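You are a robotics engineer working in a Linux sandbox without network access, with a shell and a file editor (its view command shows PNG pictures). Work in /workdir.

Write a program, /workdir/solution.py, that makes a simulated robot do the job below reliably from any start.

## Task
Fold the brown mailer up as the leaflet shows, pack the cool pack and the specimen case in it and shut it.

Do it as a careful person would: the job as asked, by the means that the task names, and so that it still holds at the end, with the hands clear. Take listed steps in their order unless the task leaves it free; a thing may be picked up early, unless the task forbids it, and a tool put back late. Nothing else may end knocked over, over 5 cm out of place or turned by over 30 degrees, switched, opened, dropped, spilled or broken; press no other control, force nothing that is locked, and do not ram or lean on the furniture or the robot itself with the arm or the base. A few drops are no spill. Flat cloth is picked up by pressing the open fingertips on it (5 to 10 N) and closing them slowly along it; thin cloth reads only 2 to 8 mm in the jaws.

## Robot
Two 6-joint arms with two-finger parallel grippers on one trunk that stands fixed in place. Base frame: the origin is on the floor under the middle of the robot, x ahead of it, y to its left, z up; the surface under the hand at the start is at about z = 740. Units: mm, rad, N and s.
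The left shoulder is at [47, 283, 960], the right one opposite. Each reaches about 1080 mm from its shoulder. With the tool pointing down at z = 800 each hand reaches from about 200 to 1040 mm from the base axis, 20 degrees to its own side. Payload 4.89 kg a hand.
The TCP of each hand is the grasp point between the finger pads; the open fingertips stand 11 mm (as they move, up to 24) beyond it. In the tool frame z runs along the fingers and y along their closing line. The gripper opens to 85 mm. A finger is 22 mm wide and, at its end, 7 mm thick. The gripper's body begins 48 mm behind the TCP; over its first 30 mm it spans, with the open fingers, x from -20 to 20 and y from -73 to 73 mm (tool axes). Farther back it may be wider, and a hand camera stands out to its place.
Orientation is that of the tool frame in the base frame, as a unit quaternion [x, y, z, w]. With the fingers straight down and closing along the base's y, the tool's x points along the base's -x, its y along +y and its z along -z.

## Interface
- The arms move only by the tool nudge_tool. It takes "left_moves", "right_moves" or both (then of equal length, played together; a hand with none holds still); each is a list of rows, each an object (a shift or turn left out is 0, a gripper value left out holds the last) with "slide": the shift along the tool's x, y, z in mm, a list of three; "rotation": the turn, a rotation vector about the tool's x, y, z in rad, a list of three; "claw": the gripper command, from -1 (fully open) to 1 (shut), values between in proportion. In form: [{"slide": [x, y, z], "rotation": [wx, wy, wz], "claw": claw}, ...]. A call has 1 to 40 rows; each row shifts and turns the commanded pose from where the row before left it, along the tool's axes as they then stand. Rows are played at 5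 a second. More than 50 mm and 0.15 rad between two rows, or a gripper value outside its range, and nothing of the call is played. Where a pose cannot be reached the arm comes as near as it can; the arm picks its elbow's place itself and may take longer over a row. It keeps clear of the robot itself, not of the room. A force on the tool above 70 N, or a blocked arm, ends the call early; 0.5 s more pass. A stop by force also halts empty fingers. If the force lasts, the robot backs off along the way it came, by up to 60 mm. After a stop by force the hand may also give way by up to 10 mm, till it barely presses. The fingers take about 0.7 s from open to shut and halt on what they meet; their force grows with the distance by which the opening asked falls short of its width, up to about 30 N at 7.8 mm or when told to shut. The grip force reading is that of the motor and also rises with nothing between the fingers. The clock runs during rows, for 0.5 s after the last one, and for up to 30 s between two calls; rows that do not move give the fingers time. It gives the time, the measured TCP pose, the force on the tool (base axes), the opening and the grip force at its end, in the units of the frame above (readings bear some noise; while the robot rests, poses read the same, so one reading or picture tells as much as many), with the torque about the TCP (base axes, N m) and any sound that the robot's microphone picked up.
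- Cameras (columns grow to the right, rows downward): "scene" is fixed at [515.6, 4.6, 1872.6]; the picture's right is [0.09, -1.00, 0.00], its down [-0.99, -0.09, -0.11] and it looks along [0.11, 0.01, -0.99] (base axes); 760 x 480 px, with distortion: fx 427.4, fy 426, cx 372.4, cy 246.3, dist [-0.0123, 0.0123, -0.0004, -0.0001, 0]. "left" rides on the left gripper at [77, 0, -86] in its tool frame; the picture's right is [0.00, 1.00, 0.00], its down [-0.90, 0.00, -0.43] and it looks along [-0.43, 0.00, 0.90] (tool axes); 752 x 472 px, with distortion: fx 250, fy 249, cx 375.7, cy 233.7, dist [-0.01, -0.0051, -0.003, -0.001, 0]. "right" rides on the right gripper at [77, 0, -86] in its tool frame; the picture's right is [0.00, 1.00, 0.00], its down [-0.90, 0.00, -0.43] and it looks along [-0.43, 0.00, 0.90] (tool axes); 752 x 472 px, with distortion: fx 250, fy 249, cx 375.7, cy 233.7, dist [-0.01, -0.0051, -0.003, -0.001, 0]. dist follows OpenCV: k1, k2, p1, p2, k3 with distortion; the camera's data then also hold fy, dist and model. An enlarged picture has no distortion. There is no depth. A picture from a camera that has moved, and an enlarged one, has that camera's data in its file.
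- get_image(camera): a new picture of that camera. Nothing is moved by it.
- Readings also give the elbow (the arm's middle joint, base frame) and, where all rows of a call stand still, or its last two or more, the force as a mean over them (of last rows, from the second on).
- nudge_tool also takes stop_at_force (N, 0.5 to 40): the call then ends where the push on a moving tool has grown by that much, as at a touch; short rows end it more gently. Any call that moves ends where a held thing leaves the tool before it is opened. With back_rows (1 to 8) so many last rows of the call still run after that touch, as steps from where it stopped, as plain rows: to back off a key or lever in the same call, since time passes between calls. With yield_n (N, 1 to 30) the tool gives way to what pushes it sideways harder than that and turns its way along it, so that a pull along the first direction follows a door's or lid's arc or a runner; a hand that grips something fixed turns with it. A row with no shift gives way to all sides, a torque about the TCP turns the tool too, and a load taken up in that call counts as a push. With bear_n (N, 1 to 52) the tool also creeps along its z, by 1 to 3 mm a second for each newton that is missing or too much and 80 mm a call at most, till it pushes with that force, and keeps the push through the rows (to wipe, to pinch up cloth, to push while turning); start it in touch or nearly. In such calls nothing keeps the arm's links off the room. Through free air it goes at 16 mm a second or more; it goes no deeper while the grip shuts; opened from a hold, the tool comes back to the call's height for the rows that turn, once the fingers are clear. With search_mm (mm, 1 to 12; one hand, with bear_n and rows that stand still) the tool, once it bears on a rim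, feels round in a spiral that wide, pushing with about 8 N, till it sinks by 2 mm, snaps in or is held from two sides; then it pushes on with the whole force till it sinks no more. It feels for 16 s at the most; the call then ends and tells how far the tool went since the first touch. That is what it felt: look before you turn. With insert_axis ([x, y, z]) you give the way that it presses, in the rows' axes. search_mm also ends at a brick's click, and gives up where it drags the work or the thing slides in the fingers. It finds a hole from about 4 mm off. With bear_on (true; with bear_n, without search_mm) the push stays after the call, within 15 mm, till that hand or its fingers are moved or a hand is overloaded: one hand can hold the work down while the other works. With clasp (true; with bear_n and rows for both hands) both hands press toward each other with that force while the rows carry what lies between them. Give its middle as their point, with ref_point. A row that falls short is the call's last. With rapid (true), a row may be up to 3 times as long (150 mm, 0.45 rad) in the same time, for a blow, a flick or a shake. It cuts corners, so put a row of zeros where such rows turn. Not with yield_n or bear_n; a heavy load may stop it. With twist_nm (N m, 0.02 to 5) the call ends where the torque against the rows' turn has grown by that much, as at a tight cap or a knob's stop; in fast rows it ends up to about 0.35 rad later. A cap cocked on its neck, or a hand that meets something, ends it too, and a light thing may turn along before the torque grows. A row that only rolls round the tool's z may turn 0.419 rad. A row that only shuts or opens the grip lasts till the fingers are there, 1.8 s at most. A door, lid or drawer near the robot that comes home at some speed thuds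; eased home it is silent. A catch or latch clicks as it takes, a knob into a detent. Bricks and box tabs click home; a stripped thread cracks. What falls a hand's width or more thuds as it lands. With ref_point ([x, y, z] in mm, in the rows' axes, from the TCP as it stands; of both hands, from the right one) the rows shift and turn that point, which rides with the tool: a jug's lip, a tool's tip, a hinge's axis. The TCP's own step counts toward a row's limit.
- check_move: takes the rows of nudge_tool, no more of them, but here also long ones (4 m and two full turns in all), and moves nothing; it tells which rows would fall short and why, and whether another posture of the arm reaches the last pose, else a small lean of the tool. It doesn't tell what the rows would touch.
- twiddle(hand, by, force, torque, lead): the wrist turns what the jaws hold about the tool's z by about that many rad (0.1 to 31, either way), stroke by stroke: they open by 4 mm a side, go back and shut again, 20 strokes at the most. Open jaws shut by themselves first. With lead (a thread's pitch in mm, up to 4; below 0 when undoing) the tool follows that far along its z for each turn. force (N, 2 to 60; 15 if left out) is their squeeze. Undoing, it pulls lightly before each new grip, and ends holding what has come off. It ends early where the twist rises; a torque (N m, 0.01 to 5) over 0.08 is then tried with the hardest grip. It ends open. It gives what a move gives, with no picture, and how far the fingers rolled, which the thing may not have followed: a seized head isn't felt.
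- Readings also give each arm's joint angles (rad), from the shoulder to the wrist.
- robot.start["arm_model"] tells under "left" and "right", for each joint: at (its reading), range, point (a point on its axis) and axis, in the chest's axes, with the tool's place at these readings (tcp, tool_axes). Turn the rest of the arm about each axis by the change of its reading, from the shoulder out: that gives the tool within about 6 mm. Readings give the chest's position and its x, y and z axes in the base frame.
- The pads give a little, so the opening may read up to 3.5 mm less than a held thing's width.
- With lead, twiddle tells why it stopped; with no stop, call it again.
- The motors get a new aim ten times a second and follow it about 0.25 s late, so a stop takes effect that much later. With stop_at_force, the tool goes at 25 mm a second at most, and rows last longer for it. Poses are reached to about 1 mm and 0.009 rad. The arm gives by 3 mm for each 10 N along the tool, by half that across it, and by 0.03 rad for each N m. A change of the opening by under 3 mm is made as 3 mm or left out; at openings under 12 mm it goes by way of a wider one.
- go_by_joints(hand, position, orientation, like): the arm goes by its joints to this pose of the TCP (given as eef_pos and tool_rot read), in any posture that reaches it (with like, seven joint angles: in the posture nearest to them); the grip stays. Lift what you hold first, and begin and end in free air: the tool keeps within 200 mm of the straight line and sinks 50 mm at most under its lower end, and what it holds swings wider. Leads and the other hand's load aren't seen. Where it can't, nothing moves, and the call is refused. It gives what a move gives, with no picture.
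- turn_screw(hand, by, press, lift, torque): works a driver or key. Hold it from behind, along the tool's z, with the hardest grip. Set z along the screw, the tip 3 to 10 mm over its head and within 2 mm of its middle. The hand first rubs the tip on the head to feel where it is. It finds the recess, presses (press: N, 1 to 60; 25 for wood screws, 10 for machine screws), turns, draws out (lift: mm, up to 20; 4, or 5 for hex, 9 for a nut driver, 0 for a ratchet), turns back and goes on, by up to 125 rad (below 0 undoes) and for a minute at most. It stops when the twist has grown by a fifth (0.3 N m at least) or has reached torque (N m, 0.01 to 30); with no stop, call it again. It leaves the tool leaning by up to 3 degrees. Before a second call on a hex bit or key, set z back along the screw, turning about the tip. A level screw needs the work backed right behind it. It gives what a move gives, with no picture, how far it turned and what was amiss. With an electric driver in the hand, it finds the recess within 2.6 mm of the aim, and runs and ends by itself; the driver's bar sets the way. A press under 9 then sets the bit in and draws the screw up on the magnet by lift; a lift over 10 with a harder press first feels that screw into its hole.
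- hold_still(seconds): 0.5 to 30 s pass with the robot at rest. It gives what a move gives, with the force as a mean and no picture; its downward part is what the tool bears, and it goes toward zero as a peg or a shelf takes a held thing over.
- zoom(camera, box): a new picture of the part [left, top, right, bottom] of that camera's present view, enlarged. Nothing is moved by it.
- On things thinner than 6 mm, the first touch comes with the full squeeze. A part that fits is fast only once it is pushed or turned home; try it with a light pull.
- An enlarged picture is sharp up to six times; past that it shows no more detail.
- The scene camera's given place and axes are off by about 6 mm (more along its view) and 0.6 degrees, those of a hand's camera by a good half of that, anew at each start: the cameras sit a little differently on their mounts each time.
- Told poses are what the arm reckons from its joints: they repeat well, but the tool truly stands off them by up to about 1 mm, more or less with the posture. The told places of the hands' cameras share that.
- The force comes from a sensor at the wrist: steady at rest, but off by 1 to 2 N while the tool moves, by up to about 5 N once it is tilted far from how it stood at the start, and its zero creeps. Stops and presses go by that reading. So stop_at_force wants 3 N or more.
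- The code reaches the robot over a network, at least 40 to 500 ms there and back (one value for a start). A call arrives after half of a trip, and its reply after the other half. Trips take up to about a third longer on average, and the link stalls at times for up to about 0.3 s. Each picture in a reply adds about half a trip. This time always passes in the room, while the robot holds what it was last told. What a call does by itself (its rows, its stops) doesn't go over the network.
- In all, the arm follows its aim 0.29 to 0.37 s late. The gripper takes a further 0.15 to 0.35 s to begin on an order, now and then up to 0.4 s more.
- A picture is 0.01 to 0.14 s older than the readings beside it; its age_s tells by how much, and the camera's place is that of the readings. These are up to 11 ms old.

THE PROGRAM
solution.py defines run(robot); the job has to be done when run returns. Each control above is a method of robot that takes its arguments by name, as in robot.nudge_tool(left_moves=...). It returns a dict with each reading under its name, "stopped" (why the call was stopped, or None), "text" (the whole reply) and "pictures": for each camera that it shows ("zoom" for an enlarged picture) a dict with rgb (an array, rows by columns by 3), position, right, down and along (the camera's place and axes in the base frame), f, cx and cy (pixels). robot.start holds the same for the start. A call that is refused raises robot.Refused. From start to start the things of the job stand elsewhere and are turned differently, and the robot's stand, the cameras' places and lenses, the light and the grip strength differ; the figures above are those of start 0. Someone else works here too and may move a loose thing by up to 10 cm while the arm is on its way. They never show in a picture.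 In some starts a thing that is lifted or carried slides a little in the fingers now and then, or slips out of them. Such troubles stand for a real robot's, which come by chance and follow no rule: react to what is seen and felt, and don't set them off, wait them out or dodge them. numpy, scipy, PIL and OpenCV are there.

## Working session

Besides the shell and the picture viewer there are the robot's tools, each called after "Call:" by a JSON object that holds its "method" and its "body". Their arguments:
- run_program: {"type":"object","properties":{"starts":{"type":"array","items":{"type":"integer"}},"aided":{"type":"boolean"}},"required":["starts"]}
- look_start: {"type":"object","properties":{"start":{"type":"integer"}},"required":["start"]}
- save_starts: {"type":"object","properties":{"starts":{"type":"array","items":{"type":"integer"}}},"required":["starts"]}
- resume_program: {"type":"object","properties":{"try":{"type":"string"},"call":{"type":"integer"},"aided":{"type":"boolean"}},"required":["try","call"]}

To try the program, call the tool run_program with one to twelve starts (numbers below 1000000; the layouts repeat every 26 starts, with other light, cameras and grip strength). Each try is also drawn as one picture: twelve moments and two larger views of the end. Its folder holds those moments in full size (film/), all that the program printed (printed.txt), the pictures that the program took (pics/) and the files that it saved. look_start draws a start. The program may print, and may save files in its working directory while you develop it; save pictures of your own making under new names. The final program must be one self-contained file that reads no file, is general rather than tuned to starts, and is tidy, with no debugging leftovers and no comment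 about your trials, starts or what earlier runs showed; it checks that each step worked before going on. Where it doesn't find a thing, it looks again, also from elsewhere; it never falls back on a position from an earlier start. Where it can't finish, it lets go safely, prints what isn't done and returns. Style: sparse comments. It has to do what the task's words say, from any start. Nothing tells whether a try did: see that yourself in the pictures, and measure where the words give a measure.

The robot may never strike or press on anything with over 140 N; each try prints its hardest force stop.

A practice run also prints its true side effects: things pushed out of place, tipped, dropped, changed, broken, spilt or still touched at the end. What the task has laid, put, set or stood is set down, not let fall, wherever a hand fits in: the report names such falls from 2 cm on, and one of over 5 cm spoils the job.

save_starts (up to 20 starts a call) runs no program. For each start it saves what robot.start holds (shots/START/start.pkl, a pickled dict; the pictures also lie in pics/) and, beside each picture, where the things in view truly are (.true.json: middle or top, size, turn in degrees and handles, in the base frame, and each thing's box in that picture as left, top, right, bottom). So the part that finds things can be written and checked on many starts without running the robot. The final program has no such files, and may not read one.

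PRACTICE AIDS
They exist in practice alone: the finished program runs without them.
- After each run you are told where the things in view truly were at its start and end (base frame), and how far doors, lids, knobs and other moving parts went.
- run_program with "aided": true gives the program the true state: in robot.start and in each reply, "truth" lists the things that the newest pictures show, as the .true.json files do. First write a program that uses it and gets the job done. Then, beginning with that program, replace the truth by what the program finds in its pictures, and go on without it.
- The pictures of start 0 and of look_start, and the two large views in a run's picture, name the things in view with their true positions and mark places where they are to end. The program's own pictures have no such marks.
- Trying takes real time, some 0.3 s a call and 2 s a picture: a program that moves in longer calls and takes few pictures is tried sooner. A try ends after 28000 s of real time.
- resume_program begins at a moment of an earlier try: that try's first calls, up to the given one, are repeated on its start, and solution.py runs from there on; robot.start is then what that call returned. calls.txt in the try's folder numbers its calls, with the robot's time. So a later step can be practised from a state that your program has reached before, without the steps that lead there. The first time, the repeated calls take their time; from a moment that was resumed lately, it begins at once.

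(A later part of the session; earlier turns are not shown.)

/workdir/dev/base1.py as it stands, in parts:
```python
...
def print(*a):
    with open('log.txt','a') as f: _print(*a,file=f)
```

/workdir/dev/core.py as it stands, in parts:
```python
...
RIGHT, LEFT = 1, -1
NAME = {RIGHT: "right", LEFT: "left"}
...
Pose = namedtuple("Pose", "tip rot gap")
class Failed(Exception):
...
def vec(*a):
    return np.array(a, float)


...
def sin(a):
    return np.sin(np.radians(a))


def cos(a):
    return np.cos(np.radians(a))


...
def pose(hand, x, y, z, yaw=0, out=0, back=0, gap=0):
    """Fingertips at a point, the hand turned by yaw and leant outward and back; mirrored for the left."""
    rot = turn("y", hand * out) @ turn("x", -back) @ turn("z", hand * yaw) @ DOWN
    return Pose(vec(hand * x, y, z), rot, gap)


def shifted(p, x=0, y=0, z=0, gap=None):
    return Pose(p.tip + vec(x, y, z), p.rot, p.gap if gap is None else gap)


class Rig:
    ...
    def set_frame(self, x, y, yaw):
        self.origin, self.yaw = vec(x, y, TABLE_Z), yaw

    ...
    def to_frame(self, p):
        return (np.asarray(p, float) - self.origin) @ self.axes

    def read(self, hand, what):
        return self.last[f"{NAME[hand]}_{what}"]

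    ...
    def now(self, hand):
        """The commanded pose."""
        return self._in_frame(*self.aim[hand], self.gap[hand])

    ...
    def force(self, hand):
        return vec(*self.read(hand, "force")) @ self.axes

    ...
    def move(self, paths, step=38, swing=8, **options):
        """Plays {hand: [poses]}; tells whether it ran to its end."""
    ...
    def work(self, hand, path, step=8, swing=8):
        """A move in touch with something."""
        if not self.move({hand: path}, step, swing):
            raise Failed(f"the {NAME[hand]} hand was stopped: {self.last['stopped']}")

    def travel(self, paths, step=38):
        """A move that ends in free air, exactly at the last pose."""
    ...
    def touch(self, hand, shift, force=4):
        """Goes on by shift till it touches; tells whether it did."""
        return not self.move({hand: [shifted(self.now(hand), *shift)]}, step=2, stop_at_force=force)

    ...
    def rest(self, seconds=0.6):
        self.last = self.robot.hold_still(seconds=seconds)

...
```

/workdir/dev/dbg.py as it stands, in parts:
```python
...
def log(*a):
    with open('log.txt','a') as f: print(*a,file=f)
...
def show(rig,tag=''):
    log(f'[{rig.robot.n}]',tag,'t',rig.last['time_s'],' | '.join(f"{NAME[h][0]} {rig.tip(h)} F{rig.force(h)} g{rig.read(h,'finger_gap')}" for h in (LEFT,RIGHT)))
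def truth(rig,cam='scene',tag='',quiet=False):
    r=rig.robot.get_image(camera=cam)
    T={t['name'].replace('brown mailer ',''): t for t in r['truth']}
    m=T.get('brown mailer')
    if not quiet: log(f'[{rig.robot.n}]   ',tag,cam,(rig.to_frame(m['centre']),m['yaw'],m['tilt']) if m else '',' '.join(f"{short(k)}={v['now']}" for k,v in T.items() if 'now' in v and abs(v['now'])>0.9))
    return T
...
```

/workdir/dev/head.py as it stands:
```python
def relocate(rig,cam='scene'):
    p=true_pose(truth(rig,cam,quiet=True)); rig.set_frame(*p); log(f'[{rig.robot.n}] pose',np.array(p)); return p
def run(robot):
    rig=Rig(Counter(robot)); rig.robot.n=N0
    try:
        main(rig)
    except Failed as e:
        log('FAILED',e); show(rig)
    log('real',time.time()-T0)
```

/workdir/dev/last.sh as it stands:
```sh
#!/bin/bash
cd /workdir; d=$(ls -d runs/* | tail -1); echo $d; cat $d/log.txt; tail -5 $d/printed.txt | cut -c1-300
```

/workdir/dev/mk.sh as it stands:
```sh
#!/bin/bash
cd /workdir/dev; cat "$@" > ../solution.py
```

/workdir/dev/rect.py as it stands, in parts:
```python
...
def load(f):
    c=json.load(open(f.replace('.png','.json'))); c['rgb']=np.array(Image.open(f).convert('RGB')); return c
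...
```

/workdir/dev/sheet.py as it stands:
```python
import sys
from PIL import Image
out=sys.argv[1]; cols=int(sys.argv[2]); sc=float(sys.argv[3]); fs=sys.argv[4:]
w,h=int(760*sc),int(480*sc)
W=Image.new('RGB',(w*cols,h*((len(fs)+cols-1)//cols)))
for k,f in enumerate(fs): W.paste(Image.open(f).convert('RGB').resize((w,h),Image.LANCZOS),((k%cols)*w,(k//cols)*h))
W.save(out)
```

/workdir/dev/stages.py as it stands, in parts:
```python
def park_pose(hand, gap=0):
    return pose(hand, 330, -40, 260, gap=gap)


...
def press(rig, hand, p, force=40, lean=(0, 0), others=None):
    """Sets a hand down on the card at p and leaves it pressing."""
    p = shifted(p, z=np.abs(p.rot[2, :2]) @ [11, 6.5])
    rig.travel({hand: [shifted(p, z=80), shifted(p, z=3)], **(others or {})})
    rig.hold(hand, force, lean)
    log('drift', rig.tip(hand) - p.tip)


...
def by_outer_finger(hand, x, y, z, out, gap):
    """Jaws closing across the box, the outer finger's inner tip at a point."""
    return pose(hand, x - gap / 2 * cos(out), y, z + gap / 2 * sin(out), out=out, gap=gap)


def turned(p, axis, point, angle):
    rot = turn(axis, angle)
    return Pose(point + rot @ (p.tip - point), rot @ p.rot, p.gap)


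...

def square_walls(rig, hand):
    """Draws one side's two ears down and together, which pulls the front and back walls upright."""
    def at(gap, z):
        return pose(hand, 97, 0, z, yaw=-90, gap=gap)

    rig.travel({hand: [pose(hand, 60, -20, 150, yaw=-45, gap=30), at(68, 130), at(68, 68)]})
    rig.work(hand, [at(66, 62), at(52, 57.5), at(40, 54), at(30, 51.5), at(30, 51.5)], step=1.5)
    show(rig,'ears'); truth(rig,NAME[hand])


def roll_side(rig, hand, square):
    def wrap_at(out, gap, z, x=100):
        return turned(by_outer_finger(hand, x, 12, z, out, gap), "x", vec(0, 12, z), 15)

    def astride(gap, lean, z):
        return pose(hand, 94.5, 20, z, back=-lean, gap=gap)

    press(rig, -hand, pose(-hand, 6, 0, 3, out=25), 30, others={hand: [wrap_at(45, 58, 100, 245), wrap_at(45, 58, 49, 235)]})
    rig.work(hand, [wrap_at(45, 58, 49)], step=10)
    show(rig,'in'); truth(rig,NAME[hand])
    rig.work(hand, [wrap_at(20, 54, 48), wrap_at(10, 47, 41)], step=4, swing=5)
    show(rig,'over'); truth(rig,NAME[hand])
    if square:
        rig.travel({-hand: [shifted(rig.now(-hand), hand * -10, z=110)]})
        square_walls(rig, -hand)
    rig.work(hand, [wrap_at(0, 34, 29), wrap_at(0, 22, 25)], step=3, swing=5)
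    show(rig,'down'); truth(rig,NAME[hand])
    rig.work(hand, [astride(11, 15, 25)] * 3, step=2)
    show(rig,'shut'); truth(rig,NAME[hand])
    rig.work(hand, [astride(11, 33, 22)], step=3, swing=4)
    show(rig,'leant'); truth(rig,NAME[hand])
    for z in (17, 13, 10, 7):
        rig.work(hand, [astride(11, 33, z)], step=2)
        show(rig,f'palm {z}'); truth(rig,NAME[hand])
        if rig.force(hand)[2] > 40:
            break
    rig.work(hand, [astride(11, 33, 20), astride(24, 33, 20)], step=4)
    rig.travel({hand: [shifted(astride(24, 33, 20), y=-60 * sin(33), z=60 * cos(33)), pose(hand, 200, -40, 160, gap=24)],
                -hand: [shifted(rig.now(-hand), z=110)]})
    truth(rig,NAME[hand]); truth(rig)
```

```bash
cd /workdir; ls runs/031_start0/pics | grep png | tail -14; cat runs/031_start0/calls.txt | tail -34 | tr '\n' ';'; python3 dev/sheet.py /tmp/a.png 2 0.9 $(ls runs/031_start0/pics/*.png | tail -8 | sed -n '1p;6p;7p;8p')
```

```text
216_right.png
217_scene.png
221_right.png
223_right.png
229_left.png
232_right.png
234_right.png
236_right.png
238_right.png
240_right.png
242_right.png
244_right.png
248_right.png
249_scene.png
173 323.2 s nudge_tool;174 323.2 s get_image;175 323.3 s get_image;176 325.4 s nudge_tool;177 327.0 s nudge_tool;178 331.3 s nudge_tool;179 331.4 s get_image;180 333.8 s nudge_tool;181 333.9 s get_image;182 335.2 s nudge_tool;183 336.0 s nudge_tool;184 339.6 s nudge_tool;185 358.1 s nudge_tool;186 358.2 s get_image;187 360.9 s nudge_tool;188 361.7 s nudge_tool;189 361.8 s get_image;190 363.9 s nudge_tool;191 363.9 s get_image;192 365.6 s nudge_tool;193 365.6 s get_image;194 366.9 s nudge_tool;195 367.0 s get_image;196 368.0 s nudge_tool;197 368.1 s get_image;198 369.2 s nudge_tool;199 369.2 s get_image;200 370.3 s nudge_tool;201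 370.4 s get_image;202 373.2 s nudge_tool;203 375.3 s nudge_tool;204 376.1 s nudge_tool;205 376.2 s get_image;206 376.3 s get_image;
```

View /tmp/a.png

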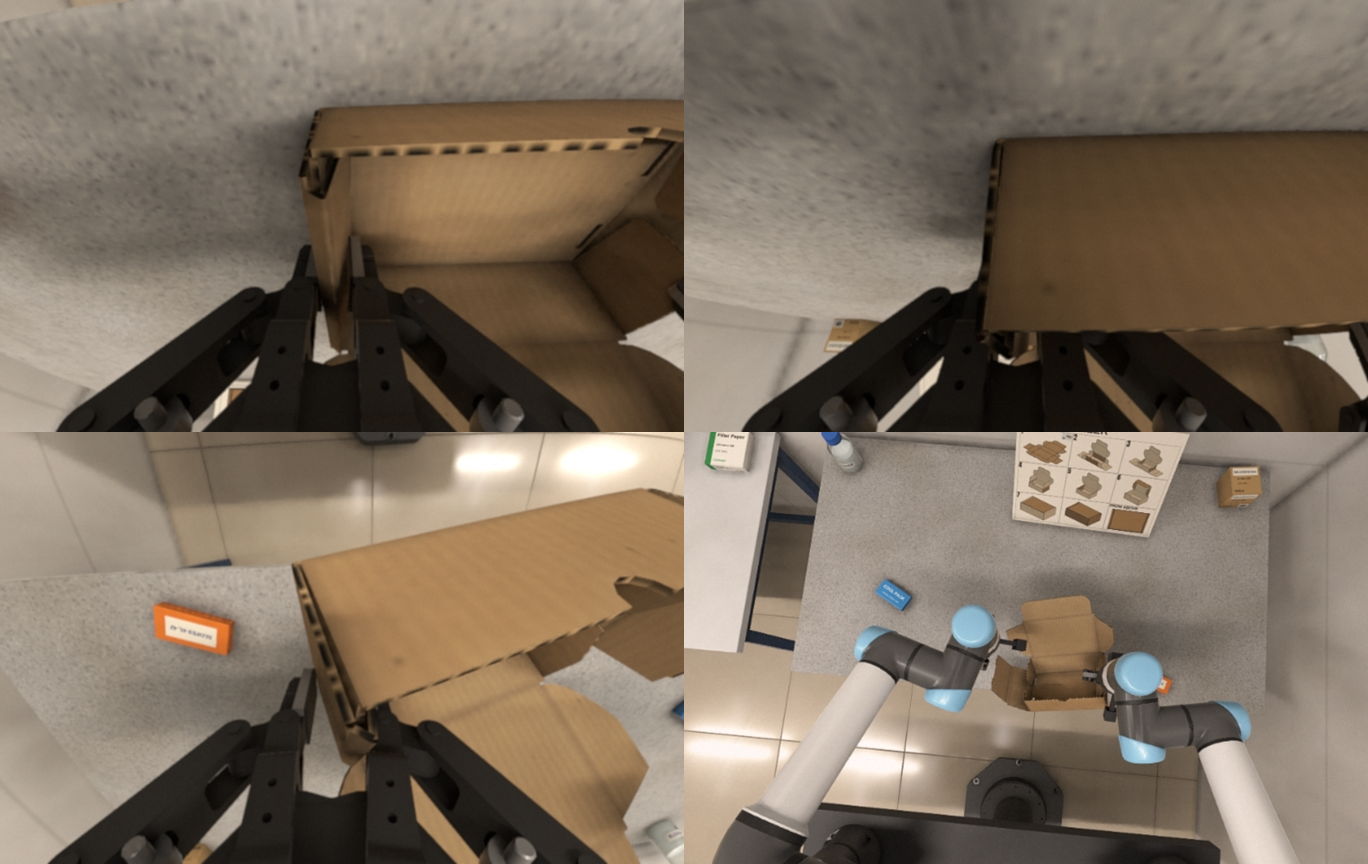

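```bash
cd /workdir/dev; cat > t1.py <<'E'
def main(rig):
    rig.set_frame(629,7,-93)
    rig.gap[RIGHT]=11; rig.gap[LEFT]=30
    for i in range(7):
        ok=rig.move({RIGHT:[shifted(rig.now(RIGHT),z=-2.5)]},step=1.3)
        show(rig,f'palm {i}'); log(rig.read(RIGHT,'moment')); truth(rig,'right')
        if rig.force(RIGHT)[2]>48 or not ok: break
    rig.rest(2)
    show(rig,'rest'); truth(rig,'right')
N0=200
E
./mk.sh core.py dbg.py stages.py head.py t1.py
```

```text
(no output)
```

Call:
{"method": "resume_program", "body": {"try": "031_start0", "call": 200, "aided": true}}

```text
start 0: the program ran to its end; ended at 381 s after 16 calls; force stops 0; side effects: specimen box left front ear is still touched; specimen box left back ear is still touched; specimen box right side is still touched; specimen box right roll is still touched; specimen box right inner is still touched; picture: runs/032_start0/film.png
truly, at the start (base frame, mm): brown mailer middle [743.0, 31.0, 741.0], turned -96.0 degrees; cool pack middle [784.0, 419.0, 749.0], turned -119.0 degrees; brown mailer inside top [747.0, 31.0, 743.0], turned -96.0 degrees; specimen case middle [597.0, -372.0, 749.0], turned -109.0 degrees; brown mailer right inner wall middle [723.0, -164.0, 741.0], turned to 0.0 degrees (shut 90.0, open 0.0); brown mailer right wall top middle [726.0, -131.0, 741.0], turned to 0.0 degrees (shut 90.0, open 0.0); brown mailer right outer wall middle [730.0, -97.0, 741.0], turned to 0.0 degrees (shut 90.0, open 0.0); brown mailer right front ear middle [640.0, -81.0, 741.0], turned to -0.0 degrees (shut 90.0, open 0.0); brown mailer right back ear middle [820.0, -100.0, 741.0], turned to 0.0 degrees (shut 90.0, open 0.0); brown mailer left front ear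 middle [665.0, 162.0, 741.0], turned to -0.0 degrees (shut 90.0, open 0.0); brown mailer right lid wing middle [914.0, -97.0, 741.0], turned to 0.0 degrees (shut 90.0, open 0.0); brown mailer left inner wall middle [763.0, 226.0, 741.0], turned to 0.0 degrees (shut 90.0, open 0.0); brown mailer left wall top middle [760.0, 193.0, 741.0], turned to 0.0 degrees (shut 90.0, open 0.0); brown mailer front wall middle [652.0, 40.0, 741.0], turned to 0.0 degrees (shut 90.0, open 0.0); brown mailer left outer wall middle [756.0, 159.0, 741.0], turned to 0.0 degrees (shut 90.0, open 0.0); brown mailer back wall middle [835.0, 21.0, 741.0], turned to -0.0 degrees (shut 90.0, open 0.0)
truly, at the end (base frame, mm): brown mailer middle [634.0, 5.0, 741.0], turned -90.0 degrees; cool pack middle [784.0, 419.0, 749.0], turned -119.0 degrees; brown mailer inside top [638.0, 5.0, 743.0], turned -90.0 degrees; specimen case middle [597.0, -372.0, 749.0], turned -109.0 degrees; brown mailer right outer wall middle [633.0, -93.0, 772.0], turned to 90.4 degrees (shut 90.0, open 0.0); brown mailer right inner wall middle [633.0, -85.0, 775.0], turned to 108.3 degrees (shut 90.0, open 0.0); brown mailer right wall top middle [633.0, -89.0, 804.0], turned to 69.0 degrees (shut 90.0, open 0.0); brown mailer right front ear middle [595.0, -89.0, 774.0], turned to 90.0 degrees (shut 90.0, open 0.0); brown mailer right back ear middle [670.0, -90.0, 773.0], turned to 90.0 degrees (shut 90.0, open 0.0); brown mailer left back ear middle [671.0, 104.0, 773.0], turned to 82.2 degrees (shut 90.0, open 0.0); brown mailer left front ear middle [596.0, 103.0, 774.0], turned to 85.1 degrees (shut 90.0, open 0.0); brown mailer left wall top middle [635.0, 154.0, 782.0], turned to -0.7 degrees (shut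 90.0, open 0.0); brown mailer left outer wall middle [634.0, 128.0, 761.0], turned to 38.8 degrees (shut 90.0, open 0.0); brown mailer left inner wall middle [635.0, 167.0, 812.0], turned to 31.9 degrees (shut 90.0, open 0.0); brown mailer left lid wing middle [709.0, 114.0, 863.0], turned to -0.7 degrees (shut 90.0, open 0.0); brown mailer front wall middle [568.0, 6.0, 772.0], turned to 83.2 degrees (shut 90.0, open 0.0)
truly, parts that move: brown mailer right inner wall turns from 90 (shut) to 0 (open) degrees: 0 at the start, 0 to 129.7 on the way, 108.3 at the end; brown mailer right wall top turns from 90 (shut) to 0 (open) degrees: 0 at the start, -0.8 to 69 on the way, 69 at the end; brown mailer right outer wall turns from 90 (shut) to 0 (open) degrees: 0 at the start, 0 to 91.4 on the way, 90.4 at the end; brown mailer right front ear turns from 90 (shut) to 0 (open) degrees: -0 at the start, -0 to 93.7 on the way, 90 at the end; brown mailer right back ear turns from 90 (shut) to 0 (open) degrees: 0 at the start, 0 to 93.1 on the way, 90 at the end; brown mailer left front ear turns from 90 (shut) to 0 (open) degrees: -0 at the start, -0 to 88.1 on the way, 85.1 at the end; brown mailer right lid wing turns from 90 (shut) to 0 (open) degrees: 0 at the start, 0 to 43.1 on the way, 37.8 at the end; brown mailer left inner wall turns from 90 (shut) to 0 (open) degrees: 0 at the start, 0 to 31.9 on the way, 31.9 at the end
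```

```bash
cd /workdir; dev/last.sh | cut -c1-230
```

```text
runs/032_start0
[201] palm 0 t 371.3 l [-96.5   1.1  54.7] F[-0.7  0.1  3.1] g28.9 | r [94.8 20.3 12.4] F[ 6.2 -0.7 16.5] g12.2
[-0.06, 0.37, 0.11]
[202]     right (array([1.8, 4.1, 1. ]), -90.0, 0) riw=119.5 row=90.4 rwt=57.6 rfe=90.0 rbe=90.0 lbe=82.1 lfe=85.1 low=38.8 liw=31.9 rlw=37.8
[203] palm 1 t 372.5 l [-96.5   1.1  54.7] F[-0.6  0.5  3.3] g28.9 | r [95.  20.2 11.9] F[ 3.9 -1.1 20.8] g11.8
[-0.12, 0.56, 0.05]
[204]     right (array([1.8, 4.1, 1. ]), -90.0, 0) row=90.4 riw=118.9 rwt=58.4 rfe=90.0 rbe=90.0 lbe=82.1 lfe=85.1 low=38.8 liw=31.9 rlw=37.8
[205] palm 2 t 373.6 l [-96.5   1.   54.8] F[-0.9  0.2  3.1] g28.9 | r [94.8 20.  11.5] F[ 6.3 -0.7 25.5] g12.2
[-0.1, 0.79, 0.12]
[206]     right (array([1.8, 4.1, 1. ]), -90.0, 0) row=90.4 riw=115.9 rwt=61.2 rfe=90.2 rbe=90.1 lbe=82.2 lfe=85.2 low=38.8 liw=31.9 rlw=37.8
[207] palm 3 t 374.7 l [-96.5   0.9  54.8] F[-0.9  0.1  3. ] g28.9 | r [94.7 19.7 11. ] F[ 4.1 -0.8 30.2] g12.2
[-0.15, 0.96, 0.09]
[208]     right (array([1.8, 4.1, 1. ]), -90.0, 0) row=90.4 riw=114.0 rwt=63.2 rfe=90.1 rbe=90.1 lbe=82.2 lfe=85.2 low=38.8 liw=31.9 fw=82.8
[209] palm 4 t 375.8 l [-96.5   0.9  54.8] F[-0.8  0.3  3.1] g28.9 | r [94.8 19.5 10.5] F[ 4.7 -1.1 34.6] g12.5
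[-0.11, 1.1, 0.13]
[210]     right (array([1.7, 5.1, 1. ]), -90.0, 0) row=90.4 riw=111.5 rwt=65.8 rfe=90.0 rbe=90.0 lbe=82.2 lfe=85.2 low=38.8 liw=31.9 fw=82.9
[211] palm 5 t 377.0 l [-96.5   0.8  54.8] F[-0.9  0.4  2.7] g28.9 | r [94.6 19.5  9.8] F[ 4.7 -1.2 38.8] g12.5
[-0.15, 1.28, 0.11]
[212]     right (array([1.7, 5.1, 1. ]), -90.0, 0) row=90.4 riw=108.5 rwt=68.7 rfe=90.0 rbe=90.0 lbe=82.2 lfe=85.2 low=38.8 liw=31.9 fw=83.1
[213] palm 6 t 378.1 l [-96.5   0.8  54.8] F[-0.5  0.7  3.1] g28.9 | r [94.6 19.5  9.6] F[ 5.4 -1.2 43.3] g12.5
[-0.08, 1.34, 0.15]
[214]     right (array([1.7, 5.1, 1. ]), -90.0, 0) row=90.4 riw=108.3 rwt=68.9 rfe=90.0 rbe=90.0 lbe=82.2 lfe=85.1 low=38.8 liw=31.9 fw=83.2
[215] rest t 380.7 l [-96.5   0.8  54.8] F[-0.9  0.5  2.8] g28.9 | r [94.6 19.5  9.6] F[ 5.3 -1.  43.3] g12.5
[216]     right (array([1.7, 5.1, 1. ]), -90.0, 0) row=90.4 riw=108.3 rwt=69.0 rfe=90.0 rbe=90.0 lbe=82.2 lfe=85.1 low=38.8 liw=31.9 fw=83.2
real 168.43421387672424
```

```bash
cd /workdir/dev; python3 - <<'E'
s=open('stages.py').read()
i=s.index('def square_walls')
s=s[:i]+'''def square_walls(rig, hand):
    """Draws one side's two ears down and together, which pulls the front and back walls upright."""
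    def at(gap, z):
        return pose(hand, 97, 0, z, yaw=-90, gap=gap)

    rig.travel({hand: [pose(hand, 60, -20, 150, yaw=-45, gap=30), at(68, 130), at(68, 68)]})
    rig.work(hand, [at(66, 62), at(54, 57.5), at(42, 54), at(30, 51)])
    show(rig,'ears'); truth(rig)


def roll_side(rig, hand, square):
    def astride(out, gap, z, x=100, y=18):
        return turned(by_outer_finger(hand, x, y, z, out, gap), "x", vec(0, y, z), 40)

    press(rig, -hand, pose(-hand, 6, 0, 3, out=25), 30, others={hand: [astride(50, 62, 100, 245), astride(50, 62, 51, 235)]})
    rig.work(hand, [astride(50, 62, 51)], step=10)
    show(rig,'in'); truth(rig,NAME[hand])
    rig.work(hand, [astride(25, 56, 50), astride(12, 48, 46)], step=4, swing=5)
    show(rig,'over'); truth(rig,NAME[hand])
    if square:
        rig.travel({-hand: [shifted(rig.now(-hand), hand * -10, z=110)]})
        square_walls(rig, -hand)
    rig.work(hand, [astride(0, 34, 33), astride(0, 22, 27), astride(0, 12, 22)], step=3, swing=5)
    show(rig,'down'); truth(rig,NAME[hand])
    for z in (10, 5, 0, -4, -8):
        rig.work(hand, [astride(0, 12, z)], step=2)
        show(rig,f'palm {z}'); truth(rig,NAME[hand])
        if rig.force(hand)[2] > 45:
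            break
    rig.work(hand, [shifted(rig.now(hand), hand * 1, gap=0)] * 3)
    show(rig,f'shut'); truth(rig,NAME[hand])
    rig.rest(3)
    show(rig,f'rest'); truth(rig,NAME[hand])
    rig.work(hand, [astride(0, 14, 20, 102), astride(0, 50, 25, 106)], step=4)
    show(rig,f'open'); truth(rig,NAME[hand])
    rig.travel({hand: [shifted(astride(0, 50, 25, 106), y=-60 * sin(40), z=60 * cos(40)), pose(hand, 200, -40, 160, gap=24)],
                -hand: [shifted(rig.now(-hand), z=110)]})
    truth(rig)
'''
open('stages.py','w').write(s)
E
cat > t1.py <<'E'
def main(rig):
    p=relocate(rig)
    roll_side(rig,RIGHT,True)
N0=174
E
./mk.sh core.py dbg.py stages.py head.py t1.py
```

```text
(no output)
```

Call:
{"method": "resume_program", "body": {"try": "030_start0", "call": 174, "aided": true}}

```text
start 0: the program ran to its end; ended at 367 s after 32 calls; force stops 0; side effects: none; picture: runs/033_start0/film.png
truly, at the start (base frame, mm): brown mailer middle [743.0, 31.0, 741.0], turned -96.0 degrees; cool pack middle [784.0, 419.0, 749.0], turned -119.0 degrees; brown mailer inside top [747.0, 31.0, 743.0], turned -96.0 degrees; specimen case middle [597.0, -372.0, 749.0], turned -109.0 degrees; brown mailer right inner wall middle [723.0, -164.0, 741.0], turned to 0.0 degrees (shut 90.0, open 0.0); brown mailer right wall top middle [726.0, -131.0, 741.0], turned to 0.0 degrees (shut 90.0, open 0.0); brown mailer right outer wall middle [730.0, -97.0, 741.0], turned to 0.0 degrees (shut 90.0, open 0.0); brown mailer right front ear middle [640.0, -81.0, 741.0], turned to -0.0 degrees (shut 90.0, open 0.0); brown mailer right back ear middle [820.0, -100.0, 741.0], turned to 0.0 degrees (shut 90.0, open 0.0); brown mailer left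 front ear middle [665.0, 162.0, 741.0], turned to -0.0 degrees (shut 90.0, open 0.0); brown mailer right lid wing middle [914.0, -97.0, 741.0], turned to 0.0 degrees (shut 90.0, open 0.0); brown mailer left inner wall middle [763.0, 226.0, 741.0], turned to 0.0 degrees (shut 90.0, open 0.0); brown mailer left wall top middle [760.0, 193.0, 741.0], turned to 0.0 degrees (shut 90.0, open 0.0); brown mailer front wall middle [652.0, 40.0, 741.0], turned to 0.0 degrees (shut 90.0, open 0.0); brown mailer left outer wall middle [756.0, 159.0, 741.0], turned to 0.0 degrees (shut 90.0, open 0.0); brown mailer back wall middle [835.0, 21.0, 741.0], turned to -0.0 degrees (shut 90.0, open 0.0)
truly, at the end (base frame, mm): brown mailer middle [579.0, -59.0, 741.0], turned -94.0 degrees; cool pack middle [784.0, 419.0, 749.0], turned -119.0 degrees; brown mailer inside top [583.0, -60.0, 743.0], turned -94.0 degrees; specimen case middle [597.0, -372.0, 749.0], turned -109.0 degrees; brown mailer right lid wing middle [657.0, -169.0, 862.0], turned to 39.2 degrees (shut 90.0, open 0.0); brown mailer left lid wing middle [685.0, 43.0, 858.0], turned to -0.7 degrees (shut 90.0, open 0.0); brown mailer right inner wall middle [572.0, -168.0, 807.0], turned to 71.7 degrees (shut 90.0, open 0.0); brown mailer left inner wall middle [590.0, 104.0, 810.0], turned to 32.0 degrees (shut 90.0, open 0.0); brown mailer right wall top middle [570.0, -196.0, 793.0], turned to 34.9 degrees (shut 90.0, open 0.0); brown mailer left wall top middle [589.0, 91.0, 780.0], turned to -0.7 degrees (shut 90.0, open 0.0); brown mailer right back ear middle [616.0, -160.0, 778.0], turned to 83.1 degrees (shut 90.0, open 0.0); brown mailer right outer wall middle [571.0, -177.0, 765.0], turned to 51.1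 degrees (shut 90.0, open 0.0); brown mailer right front ear middle [532.0, -154.0, 776.0], turned to 85.3 degrees (shut 90.0, open 0.0); brown mailer left back ear middle [629.0, 36.0, 778.0], turned to 82.6 degrees (shut 90.0, open 0.0); brown mailer lid middle [677.0, -66.0, 857.0], turned to -0.9 degrees (shut 90.0, open 0.0); brown mailer left outer wall middle [587.0, 63.0, 760.0], turned to 36.5 degrees (shut 90.0, open 0.0)
truly, parts that move: brown mailer right inner wall turns from 90 (shut) to 0 (open) degrees: 0 at the start, 0 to 122.8 on the way, 71.7 at the end; brown mailer right wall top turns from 90 (shut) to 0 (open) degrees: 0 at the start, -0.8 to 70.2 on the way, 34.9 at the end; brown mailer right outer wall turns from 90 (shut) to 0 (open) degrees: 0 at the start, 0 to 91.8 on the way, 51.1 at the end; brown mailer right front ear turns from 90 (shut) to 0 (open) degrees: -0 at the start, -0 to 94.9 on the way, 85.3 at the end; brown mailer right back ear turns from 90 (shut) to 0 (open) degrees: 0 at the start, 0 to 94.3 on the way, 83.1 at the end; brown mailer left front ear turns from 90 (shut) to 0 (open) degrees: -0 at the start, -0 to 88.3 on the way, 87.7 at the end; brown mailer right lid wing turns from 90 (shut) to 0 (open) degrees: 0 at the start, 0 to 43.1 on the way, 39.2 at the end; brown mailer left inner wall turns from 90 (shut) to 0 (open) degrees: 0 at the start, 0 to 32 on the way, 32 at the end
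```

```bash
cd /workdir; dev/last.sh | cut -c1-230
```

```text
runs/033_start0
[175] pose [629.   7. -93.]
drift [-0.2  0.5 -2.2]
[178] in t 331.7 l [-6.1  0.4  3.6] F[-4.  -7.7 30.7] g0.0 | r [79.3  1.4 70. ] F[ 0.  -0.2 -0.9] g62.7
[179]     right (array([0., 0., 1.]), -93.0, 0) rwt=7.5 riw=63.3 row=91.8 rfe=94.9 rbe=94.2 fw=72.2 bw=69.7 lfe=88.1 lbe=83.1 low=39.0 rlw=43.1
[180] over t 334.6 l [-6.1  0.5  3.6] F[-3.5 -7.5 30.6] g0.0 | r [75.7 13.8 52. ] F[-0.8  0.4  3.4] g48.3
[181]     right (array([0., 0., 1.]), -93.0, 0) rwt=10.4 riw=103.5 row=91.4 rfe=93.5 rbe=92.9 fw=72.2 bw=69.8 lfe=88.1 lbe=83.1 low=39.0 rlw=43.1
[185] ears t 342.4 l [-96.1   1.8  53.3] F[-0.8  0.3  8.6] g28.5 | r [76.5 14.5 49.8] F[ 1.5  0.4 -0.5] g48.6
[186]     scene (array([0., 0., 1.]), -93.0, 0) riw=107.9 rwt=9.6 row=89.1 rbe=89.4 rfe=89.4 lbe=83.5 lfe=88.1 low=39.0 liw=31.9 rlw=32.5
[187] down t 346.6 l [-96.5   0.9  53.1] F[-0.   0.1  5.8] g28.5 | r [92.5 17.7 23.8] F[-0.2  1.7  3.8] g12.9
[188]     right (array([0., 0., 1.]), -93.0, 0) riw=122.7 row=90.4 rwt=51.9 rbe=90.0 rfe=89.9 lbe=83.9 lfe=88.3 low=38.7 liw=31.9 rlw=39.2
   # 189 nudge_tool ['stopped in row 6 (right hand): the held thing left the tool; the commanded pose is now the measured one']
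[190] palm 10 t 350.1 l [-96.5   0.4  54.3] F[-0.4 -0.   2.8] g28.1 | r [92.3 16.6 17.7] F[ 0.  -4.2 17.7] g12.9
[191]     right (array([-1. , -0.1,  1. ]), -92.0, 0) riw=112.1 row=89.9 rwt=63.6 rbe=89.6 rfe=89.6 lbe=83.7 lfe=88.1 low=38.7 liw=31.9 rlw=39.2
[192] palm 5 t 351.5 l [-96.6   0.2  54.4] F[-0.2  0.2  2.8] g27.7 | r [92.4 16.9 16.9] F[-1.5 -5.4 28. ] g13.3
[193]     right (array([-1. , -0.1,  1. ]), -92.0, 0) riw=106.4 row=89.8 rwt=69.4 rbe=89.6 rfe=89.5 lbe=83.7 lfe=88.1 low=38.7 liw=31.9 rlw=39.2
[194] palm 0 t 352.8 l [-96.6   0.1  54.5] F[0.4 0.5 2.5] g27.7 | r [92.4 16.6 16.3] F[ 0.  -5.8 40.4] g13.3
[195]     right (array([-1. , -0.1,  1. ]), -92.0, 0) riw=105.8 row=89.6 rwt=70.1 rbe=89.5 rfe=89.5 lbe=83.7 lfe=88.1 low=38.7 liw=31.9 rlw=39.2
[196] palm -4 t 353.9 l [-96.6   0.   54.5] F[-0.2  0.6  2.5] g28.1 | r [92.4 16.3 16. ] F[ 2.2 -4.8 47.7] g13.3
[197]     right (array([-1. , -0.1,  1. ]), -92.0, 0) riw=105.7 row=89.6 rwt=70.2 rbe=89.5 rfe=89.5 lbe=83.7 lfe=88.1 low=38.7 liw=31.9 rlw=39.2
[198] shut t 355.8 l [-96.6  -0.2  54.5] F[-0.3 -0.   2.7] g27.7 | r [92.8 16.1 15.7] F[-0.6 -3.7 48.6] g12.5
[199]     right (array([-1. , -0.1,  2. ]), -92.0, 0) riw=106.9 row=89.7 rwt=70.0 rbe=89.5 rfe=89.6 lbe=83.8 lfe=88.1 low=38.7 liw=31.9 rlw=39.2
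[200] rest t 359.5 l [-96.5  -0.2  54.6] F[-0.2 -0.3  3.1] g27.7 | r [93.  16.1 15.6] F[-1.  -4.2 45.3] g11.8
[201]     right (array([-1. , -0.1,  1. ]), -92.0, 0) riw=107.7 row=89.8 rwt=70.0 rbe=89.5 rfe=89.6 lbe=84.0 lfe=88.2 low=38.7 liw=31.9 rlw=39.2
[202] open t 362.2 l [-96.6   0.7  54.2] F[-0.1 -0.9  3.9] g28.1 | r [80.1 18.3 24.4] F[ 0.5  0.  -1.7] g50.9
[203]     right (array([0., 0., 2.]), -92.0, 0) riw=94.2 row=89.7 rwt=47.9 rbe=89.5 rfe=89.5 lbe=83.7 lfe=87.7 low=38.7 liw=31.9 bw=85.8
[206]     scene (array([ 68.5, -46.5,   1. ]), -94.0, 0) rlw=39.2 riw=71.7 liw=32.0 rwt=34.9 rbe=83.1 row=51.1 rfe=85.3 lbe=82.6 low=36.5
real 133.7200198173523
```

```bash
cd /workdir/dev; cat > t1.py <<'E'
def main(rig):
    rig.set_frame(629,7,-93)
    rig.gap[RIGHT]=12; rig.gap[LEFT]=30
    hand=RIGHT
    rig.work(hand,[shifted(rig.now(hand),1.5,gap=0)]*2)
    show(rig,'shut'); truth(rig,'right')
    for dz in (8,5,4,4,4,4):
        ok=rig.move({RIGHT:[shifted(rig.now(RIGHT),z=-dz)]},step=2)
        show(rig,f'palm'); log(rig.read(RIGHT,'moment')); truth(rig,'right')
        if rig.force(RIGHT)[2]>50 or not ok: break
    rig.rest(2)
    show(rig,'rest'); truth(rig,'right')
    p=rig.now(hand); p=Pose(vec(95,18,20),p.rot,0)
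    rig.work(hand,[p,shifted(p,gap=30),shifted(p,gap=30)],step=4)
    show(rig,'open'); truth(rig,'right')
N0=188
E
./mk.sh core.py dbg.py stages.py head.py t1.py
```

```text
(no output)
```

Call:
{"method": "resume_program", "body": {"try": "033_start0", "call": 188, "aided": true}}

```text
start 0: the program ran to its end; ended at 363 s after 18 calls; force stops 0; side effects: specimen box left front ear is still touched; specimen box left back ear is still touched; specimen box lid is still touched; picture: runs/034_start0/film.png
truly, at the start (base frame, mm): brown mailer middle [743.0, 31.0, 741.0], turned -96.0 degrees; cool pack middle [784.0, 419.0, 749.0], turned -119.0 degrees; brown mailer inside top [747.0, 31.0, 743.0], turned -96.0 degrees; specimen case middle [597.0, -372.0, 749.0], turned -109.0 degrees; brown mailer right inner wall middle [723.0, -164.0, 741.0], turned to 0.0 degrees (shut 90.0, open 0.0); brown mailer right wall top middle [726.0, -131.0, 741.0], turned to 0.0 degrees (shut 90.0, open 0.0); brown mailer right outer wall middle [730.0, -97.0, 741.0], turned to 0.0 degrees (shut 90.0, open 0.0); brown mailer right front ear middle [640.0, -81.0, 741.0], turned to -0.0 degrees (shut 90.0, open 0.0); brown mailer right back ear middle [820.0, -100.0, 741.0], turned to 0.0 degrees (shut 90.0, open 0.0); brown mailer left front ear middle [665.0, 162.0, 741.0], turned to -0.0 degrees (shut 90.0, open 0.0); brown mailer right lid wing middle [914.0, -97.0, 741.0], turned to 0.0 degrees (shut 90.0, open 0.0); brown mailer left inner wall middle [763.0, 226.0, 741.0], turned to 0.0 degrees (shut 90.0, open 0.0); brown mailer left wall top middle [760.0, 193.0, 741.0], turned to 0.0 degrees (shut 90.0, open 0.0); brown mailer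 front wall middle [652.0, 40.0, 741.0], turned to 0.0 degrees (shut 90.0, open 0.0); brown mailer left outer wall middle [756.0, 159.0, 741.0], turned to 0.0 degrees (shut 90.0, open 0.0); brown mailer back wall middle [835.0, 21.0, 741.0], turned to -0.0 degrees (shut 90.0, open 0.0)
truly, at the end (base frame, mm): brown mailer middle [629.0, 7.0, 741.0], turned -92.0 degrees; cool pack middle [784.0, 419.0, 749.0], turned -119.0 degrees; brown mailer inside top [633.0, 7.0, 743.0], turned -92.0 degrees; specimen case middle [597.0, -372.0, 749.0], turned -109.0 degrees; brown mailer right outer wall middle [625.0, -91.0, 772.0], turned to 89.5 degrees (shut 90.0, open 0.0); brown mailer right inner wall middle [626.0, -84.0, 773.0], turned to 90.4 degrees (shut 90.0, open 0.0); brown mailer right wall top middle [625.0, -88.0, 803.0], turned to 89.0 degrees (shut 90.0, open 0.0); brown mailer right back ear middle [660.0, -89.0, 771.0], turned to 89.5 degrees (shut 90.0, open 0.0); brown mailer right front ear middle [590.0, -86.0, 772.0], turned to 89.5 degrees (shut 90.0, open 0.0); brown mailer left back ear middle [668.0, 104.0, 771.0], turned to 83.6 degrees (shut 90.0, open 0.0); brown mailer left front ear middle [598.0, 104.0, 772.0], turned to 87.9 degrees (shut 90.0, open 0.0); brown mailer left outer wall middle [634.0, 130.0, 760.0], turned to 37.9 degrees (shut 90.0, open 0.0); brown mailer left wall top middle [636.0, 156.0, 781.0], turned to -0.7 degrees (shut 90.0, open 0.0); brown mailer left inner wall middle [636.0, 170.0, 811.0], turned to 31.9 degrees (shut 90.0, open 0.0); brown mailer left lid wing middle [701.0, 114.0, 863.0], turned to -0.7 degrees (shut 90.0, open 0.0); brown mailer right lid wing middle [677.0, -100.0, 864.0], turned to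 39.2 degrees (shut 90.0, open 0.0)
truly, parts that move: brown mailer right inner wall turns from 90 (shut) to 0 (open) degrees: 0 at the start, 0 to 122.8 on the way, 90.4 at the end; brown mailer right wall top turns from 90 (shut) to 0 (open) degrees: 0 at the start, -0.8 to 89.3 on the way, 89 at the end; brown mailer right outer wall turns from 90 (shut) to 0 (open) degrees: 0 at the start, 0 to 91.8 on the way, 89.5 at the end; brown mailer right front ear turns from 90 (shut) to 0 (open) degrees: -0 at the start, -0 to 94.9 on the way, 89.5 at the end; brown mailer right back ear turns from 90 (shut) to 0 (open) degrees: 0 at the start, 0 to 94.3 on the way, 89.5 at the end; brown mailer left front ear turns from 90 (shut) to 0 (open) degrees: -0 at the start, -0 to 88.3 on the way, 87.9 at the end; brown mailer right lid wing turns from 90 (shut) to 0 (open) degrees: 0 at the start, 0 to 43.1 on the way, 39.2 at the end; brown mailer left inner wall turns from 90 (shut) to 0 (open) degrees: 0 at the start, 0 to 31.9 on the way, 31.9 at the end
```

```bash
cd /workdir; dev/last.sh | cut -c1-230
```

```text
runs/034_start0
[189] shut t 348.3 l [-96.4   1.   53.1] F[0.  0.  5.6] g28.5 | r [94.2 17.7 22.7] F[-0.2  1.   2.3] g9.1
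[190]     right (array([-1. , -0.1,  1. ]), -93.0, 0) riw=121.2 row=90.4 rwt=58.2 rbe=89.9 rfe=89.9 lbe=83.8 lfe=88.2 low=38.7 liw=31.9 rlw=39.2
[191] palm t 349.8 l [-96.5   0.7  53.2] F[-0.5 -0.   5.2] g28.5 | r [94.3 17.7 22.5] F[ 3.1 -1.2 17.6] g9.1
[-0.37, 0.0, 0.05]
[192]     right (array([-1. , -0.1,  1. ]), -93.0, 0) riw=120.1 row=90.4 rwt=59.4 rbe=89.9 rfe=89.9 lbe=83.8 lfe=88.2 low=38.7 liw=31.9 rlw=39.2
[193] palm t 351.3 l [-96.5   0.5  53.2] F[-0.3  0.1  5. ] g28.5 | r [94.  17.8 22.3] F[ 4.5 -2.1 27.5] g9.5
[-0.37, -0.21, 0.07]
[194]     right (array([-1. , -0.1,  1. ]), -93.0, 0) riw=119.3 row=90.4 rwt=60.2 rbe=89.9 rfe=89.9 lbe=83.8 lfe=88.2 low=38.7 liw=31.9 rlw=39.2
[195] palm t 352.4 l [-96.5   0.5  53.1] F[-0.4 -0.2  5. ] g28.5 | r [94.  17.6 20. ] F[ 5.3 -2.7 31.4] g9.5
[-0.3, -0.21, 0.04]
[196]     right (array([-1. , -0.1,  1. ]), -93.0, 0) riw=118.7 row=90.4 rwt=60.9 rbe=89.9 rfe=90.0 lbe=83.8 lfe=88.2 low=38.7 liw=31.9 rlw=39.2
[197] palm t 353.5 l [-96.5   0.4  53. ] F[-1.2 -0.5  4.7] g28.5 | r [94.2 17.8 19.6] F[ 5.9 -3.2 37.5] g9.5
[-0.34, -0.08, 0.05]
[198]     right (array([-1. , -0.1,  1. ]), -93.0, 0) riw=115.9 row=90.2 rwt=63.8 rbe=89.8 rfe=89.8 lbe=83.8 lfe=88.2 low=38.7 liw=31.9 rlw=39.2
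   # 199 nudge_tool ['heard: click, click']
[199] palm t 354.6 l [-96.5   0.3  52.9] F[-1.  -0.8  4.7] g28.5 | r [94.3 17.9 17.7] F[ 5.  -2.7 42.4] g9.5
[-0.43, -0.12, -0.12]
[200]     right (array([-1. , -0.1,  1. ]), -93.0, 0) riw=99.9 row=89.8 rwt=80.5 rbe=89.5 rfe=89.5 lbe=83.9 lfe=88.3 low=38.7 liw=31.9 rlw=39.2
[201] palm t 355.8 l [-96.7  -0.1  52.4] F[-0.6 -0.5  2.7] g28.5 | r [94.3 17.7 16.5] F[ 5.8 -2.6 50.6] g9.5
[-0.43, 0.0, -0.09]
[202]     right (array([-1. , -0.1,  1. ]), -93.0, 0) riw=94.8 row=89.7 rwt=85.6 rbe=89.6 rfe=89.5 lbe=83.9 lfe=88.3 low=38.7 liw=31.9 rlw=39.2
[203] rest t 358.4 l [-96.8   0.   52.4] F[-0.7 -0.3  2.7] g28.5 | r [94.1 17.3 15.4] F[ 5.8 -2.8 49.5] g9.5
[204]     right (array([-1. , -0.1,  1. ]), -92.0, 0) riw=91.2 row=89.7 rwt=89.3 rbe=89.6 rfe=89.5 lbe=84.0 lfe=88.3 low=38.7 liw=31.9 rlw=39.2
[205] open t 362.6 l [-96.3   0.9  51.9] F[-0.4 -0.6  3.8] g28.9 | r [95.4 16.8 18.1] F[-1.1  0.  -1.1] g30.4
[206]     right (array([0., 0., 1.]), -92.0, 0) row=89.5 riw=90.4 rwt=89.0 rbe=89.5 rfe=89.5 lbe=83.6 lfe=87.9 low=37.9 liw=31.9 rlw=39.2
real 140.98476386070251
```

```bash
cd /workdir
cd dev; python3 - <<'E'
s=open('stages.py').read()
i=s.index('def roll_side')
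s=s[:i]+'''def astride(hand, out, gap, z, x=100):
    """Jaws over a side wall, leant so far forward that the palm's edge can reach the wall's top."""
    return turned(by_outer_finger(hand, x, 18, z, out, gap), "x", vec(0, 18, z), 40)


def seat_tabs(rig, hand):
    """Squeezes a rolled wall and presses its top with the palm; tells whether the tabs clicked."""
    shut = shifted(astride(hand, 0, 9, 22, 99.5), gap=0)
    rig.work(hand, [shut] * 2)
    zero, clicks = rig.force(hand)[2], 0
    for depth in range(10, 45, 4):
        done = rig.move({hand: [shifted(shut, z=-depth)]}, step=2)
        clicks += rig.last["text"].count("click")
        show(rig,f'palm {depth}')
        if clicks or not done or rig.force(hand)[2] - zero > 55:
            break
    rig.rest(1)
    clicks += rig.last["text"].count("click")
    rig.work(hand, [shifted(shut, z=-2)], step=6)
    return clicks > 0


def roll_side(rig, hand, square):
    press(rig, -hand, pose(-hand, 6, 0, 3, out=25), 30,
          others={hand: [astride(hand, 50, 62, 100, 245), astride(hand, 50, 62, 51, 235)]})
    rig.work(hand, [astride(hand, 50, 62, 51)], step=10)
    show(rig,'in'); truth(rig,NAME[hand])
    rig.work(hand, [astride(hand, 25, 56, 50), astride(hand, 12, 48, 46)], step=4, swing=5)
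    show(rig,'over'); truth(rig,NAME[hand])
    if square:
        rig.travel({-hand: [shifted(rig.now(-hand), hand * -10, z=110)]})
        square_walls(rig, -hand)
    rig.work(hand, [astride(hand, 0, 34, 33), astride(hand, 0, 22, 27), astride(hand, 0, 12, 22)], step=3, swing=5)
    show(rig,'down'); truth(rig,NAME[hand])
    if not seat_tabs(rig, hand):
        raise Failed("tabs")
    leave_side(rig,hand)


def leave_side(rig,hand):
    loose = astride(hand, 0, 30, 20, 110)
    rig.work(hand, [loose])
    rig.travel({hand: [shifted(loose, y=-65 * sin(40), z=65 * cos(40)), pose(hand, 200, -40, 160, gap=30)],
                -hand: [shifted(rig.now(-hand), z=110)]})
    truth(rig)


def pack(rig, hand, name, x):
    T=truth(rig,'scene',quiet=True)[name]
    width=min(T['size'][:2]); log(T)
    c=rig.to_frame(T['centre']); a=T['yaw']-rig.yaw
    if T['size'][0]>T['size'][1]: a+=90
    a=(a+90)%180-90
    grip=pose(RIGHT,c[0],c[1],4,yaw=a,gap=width+24)
    rig.travel({hand:[shifted(grip,z=150),shifted(grip,z=30),grip], -hand:[park_pose(-hand)]})
    rig.work(hand,[shifted(grip,gap=width-9)]*2)
    show(rig,'gripped'); log(rig.read(hand,'grasp_force'))
    rig.loaded=True
    g=width-9
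    down=pose(RIGHT,x,4,7,gap=g)
    rig.travel({hand:[shifted(grip,z=20,gap=g),pose(hand,190,0,40,gap=g),pose(hand,170,0,90,gap=g),shifted(down,z=83),shifted(down,z=8)]})
    show(rig,'above')
    log(rig.touch(hand,(0,0,-12),3)); show(rig,'down')
    rig.loaded=False
    rig.work(hand,[shifted(rig.now(hand),z=1,gap=width+6)]*2)
    rig.travel({hand:[shifted(down,z=30,gap=width+6)]})
    if x<0:
        rig.travel({hand:[pose(RIGHT,14,4,34),pose(RIGHT,14,4,7)]})
        rig.work(hand,[pose(RIGHT,-9,4,7),pose(RIGHT,-3,4,9)],step=5)
    rig.travel({hand:[shifted(rig.now(hand),z=120),park_pose(hand)]})
    T=truth(rig)[name]; log(rig.to_frame(T['centre']),T['yaw']-rig.yaw)
'''
open('stages.py','w').write(s)
E
cat > t1.py <<'E'
def main(rig):
    rig.set_frame(629,7,-92)
    leave_side(rig,RIGHT)
    relocate(rig)
    roll_side(rig,LEFT,False)
    relocate(rig)
    pack(rig,LEFT,'cool pack',-22)
    relocate(rig)
    pack(rig,RIGHT,'specimen case',22)
N0=205
E
./mk.sh core.py dbg.py stages.py head.py t1.py; python3 -c "
import json
for t in json.load(open('/workdir/shots/0/pics/000_scene.true.json'))[:4]: print(t)"
```

```text
Traceback (most recent call last):
  File "<string>", line 3, in <module>
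    for t in json.load(open('/workdir/shots/0/pics/000_scene.true.json'))[:4]: print(t)
             ~~~~~~~~~~~~~~~~~~~~~~~~~~~~~~~~~~~~~~~~~~~~~~~~~~~~~~~~~~~~^^^^
KeyError: slice(None, 4, None)
```

```bash
cd /workdir; python3 -c "
import json
d=json.load(open('/workdir/shots/0/pics/000_scene.true.json')); print(d.keys())
for k,v in d.items():
    if isinstance(v,list):
        for t in v[:5]: print(t)
"
```

```text
dict_keys(['time_s', 'things'])
{'name': 'brown mailer', 'centre': [743.0, 31.0, 741.0], 'size': [196.0, 123.0, 3.0], 'yaw': -96.0, 'tilt': 0, 'foot_top_z': [740.0, 743.0], 'box': [334, 180, 415, 239]}
{'name': 'cool pack', 'centre': [784.0, 419.0, 749.0], 'size': [100.0, 52.0, 18.0], 'yaw': -119.0, 'tilt': 0, 'foot_top_z': [740.0, 758.0], 'box': [212, 163, 254, 199]}
{'name': 'brown mailer inside', 'top': [747.0, 31.0, 743.0], 'size': [152.0, 96.0], 'yaw': -96.0}
{'name': 'specimen case', 'centre': [597.0, -372.0, 749.0], 'size': [88.0, 44.0, 18.0], 'yaw': -109.0, 'tilt': 0, 'foot_top_z': [740.0, 758.0], 'box': [504, 263, 534, 291]}
{'name': 'brown mailer right inner wall', 'centre': [723.0, -164.0, 741.0], 'handles': [[720.0, -186.0, 741.0]], 'moves': 'turns', 'axis': [-0.99, 0.1, 0.0], 'pivot': [726.0, -134.0, 741.0], 'now': 0.0, 'shut_open': [90.0, 0.0], 'box': [431, 200, 461, 245]}
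```

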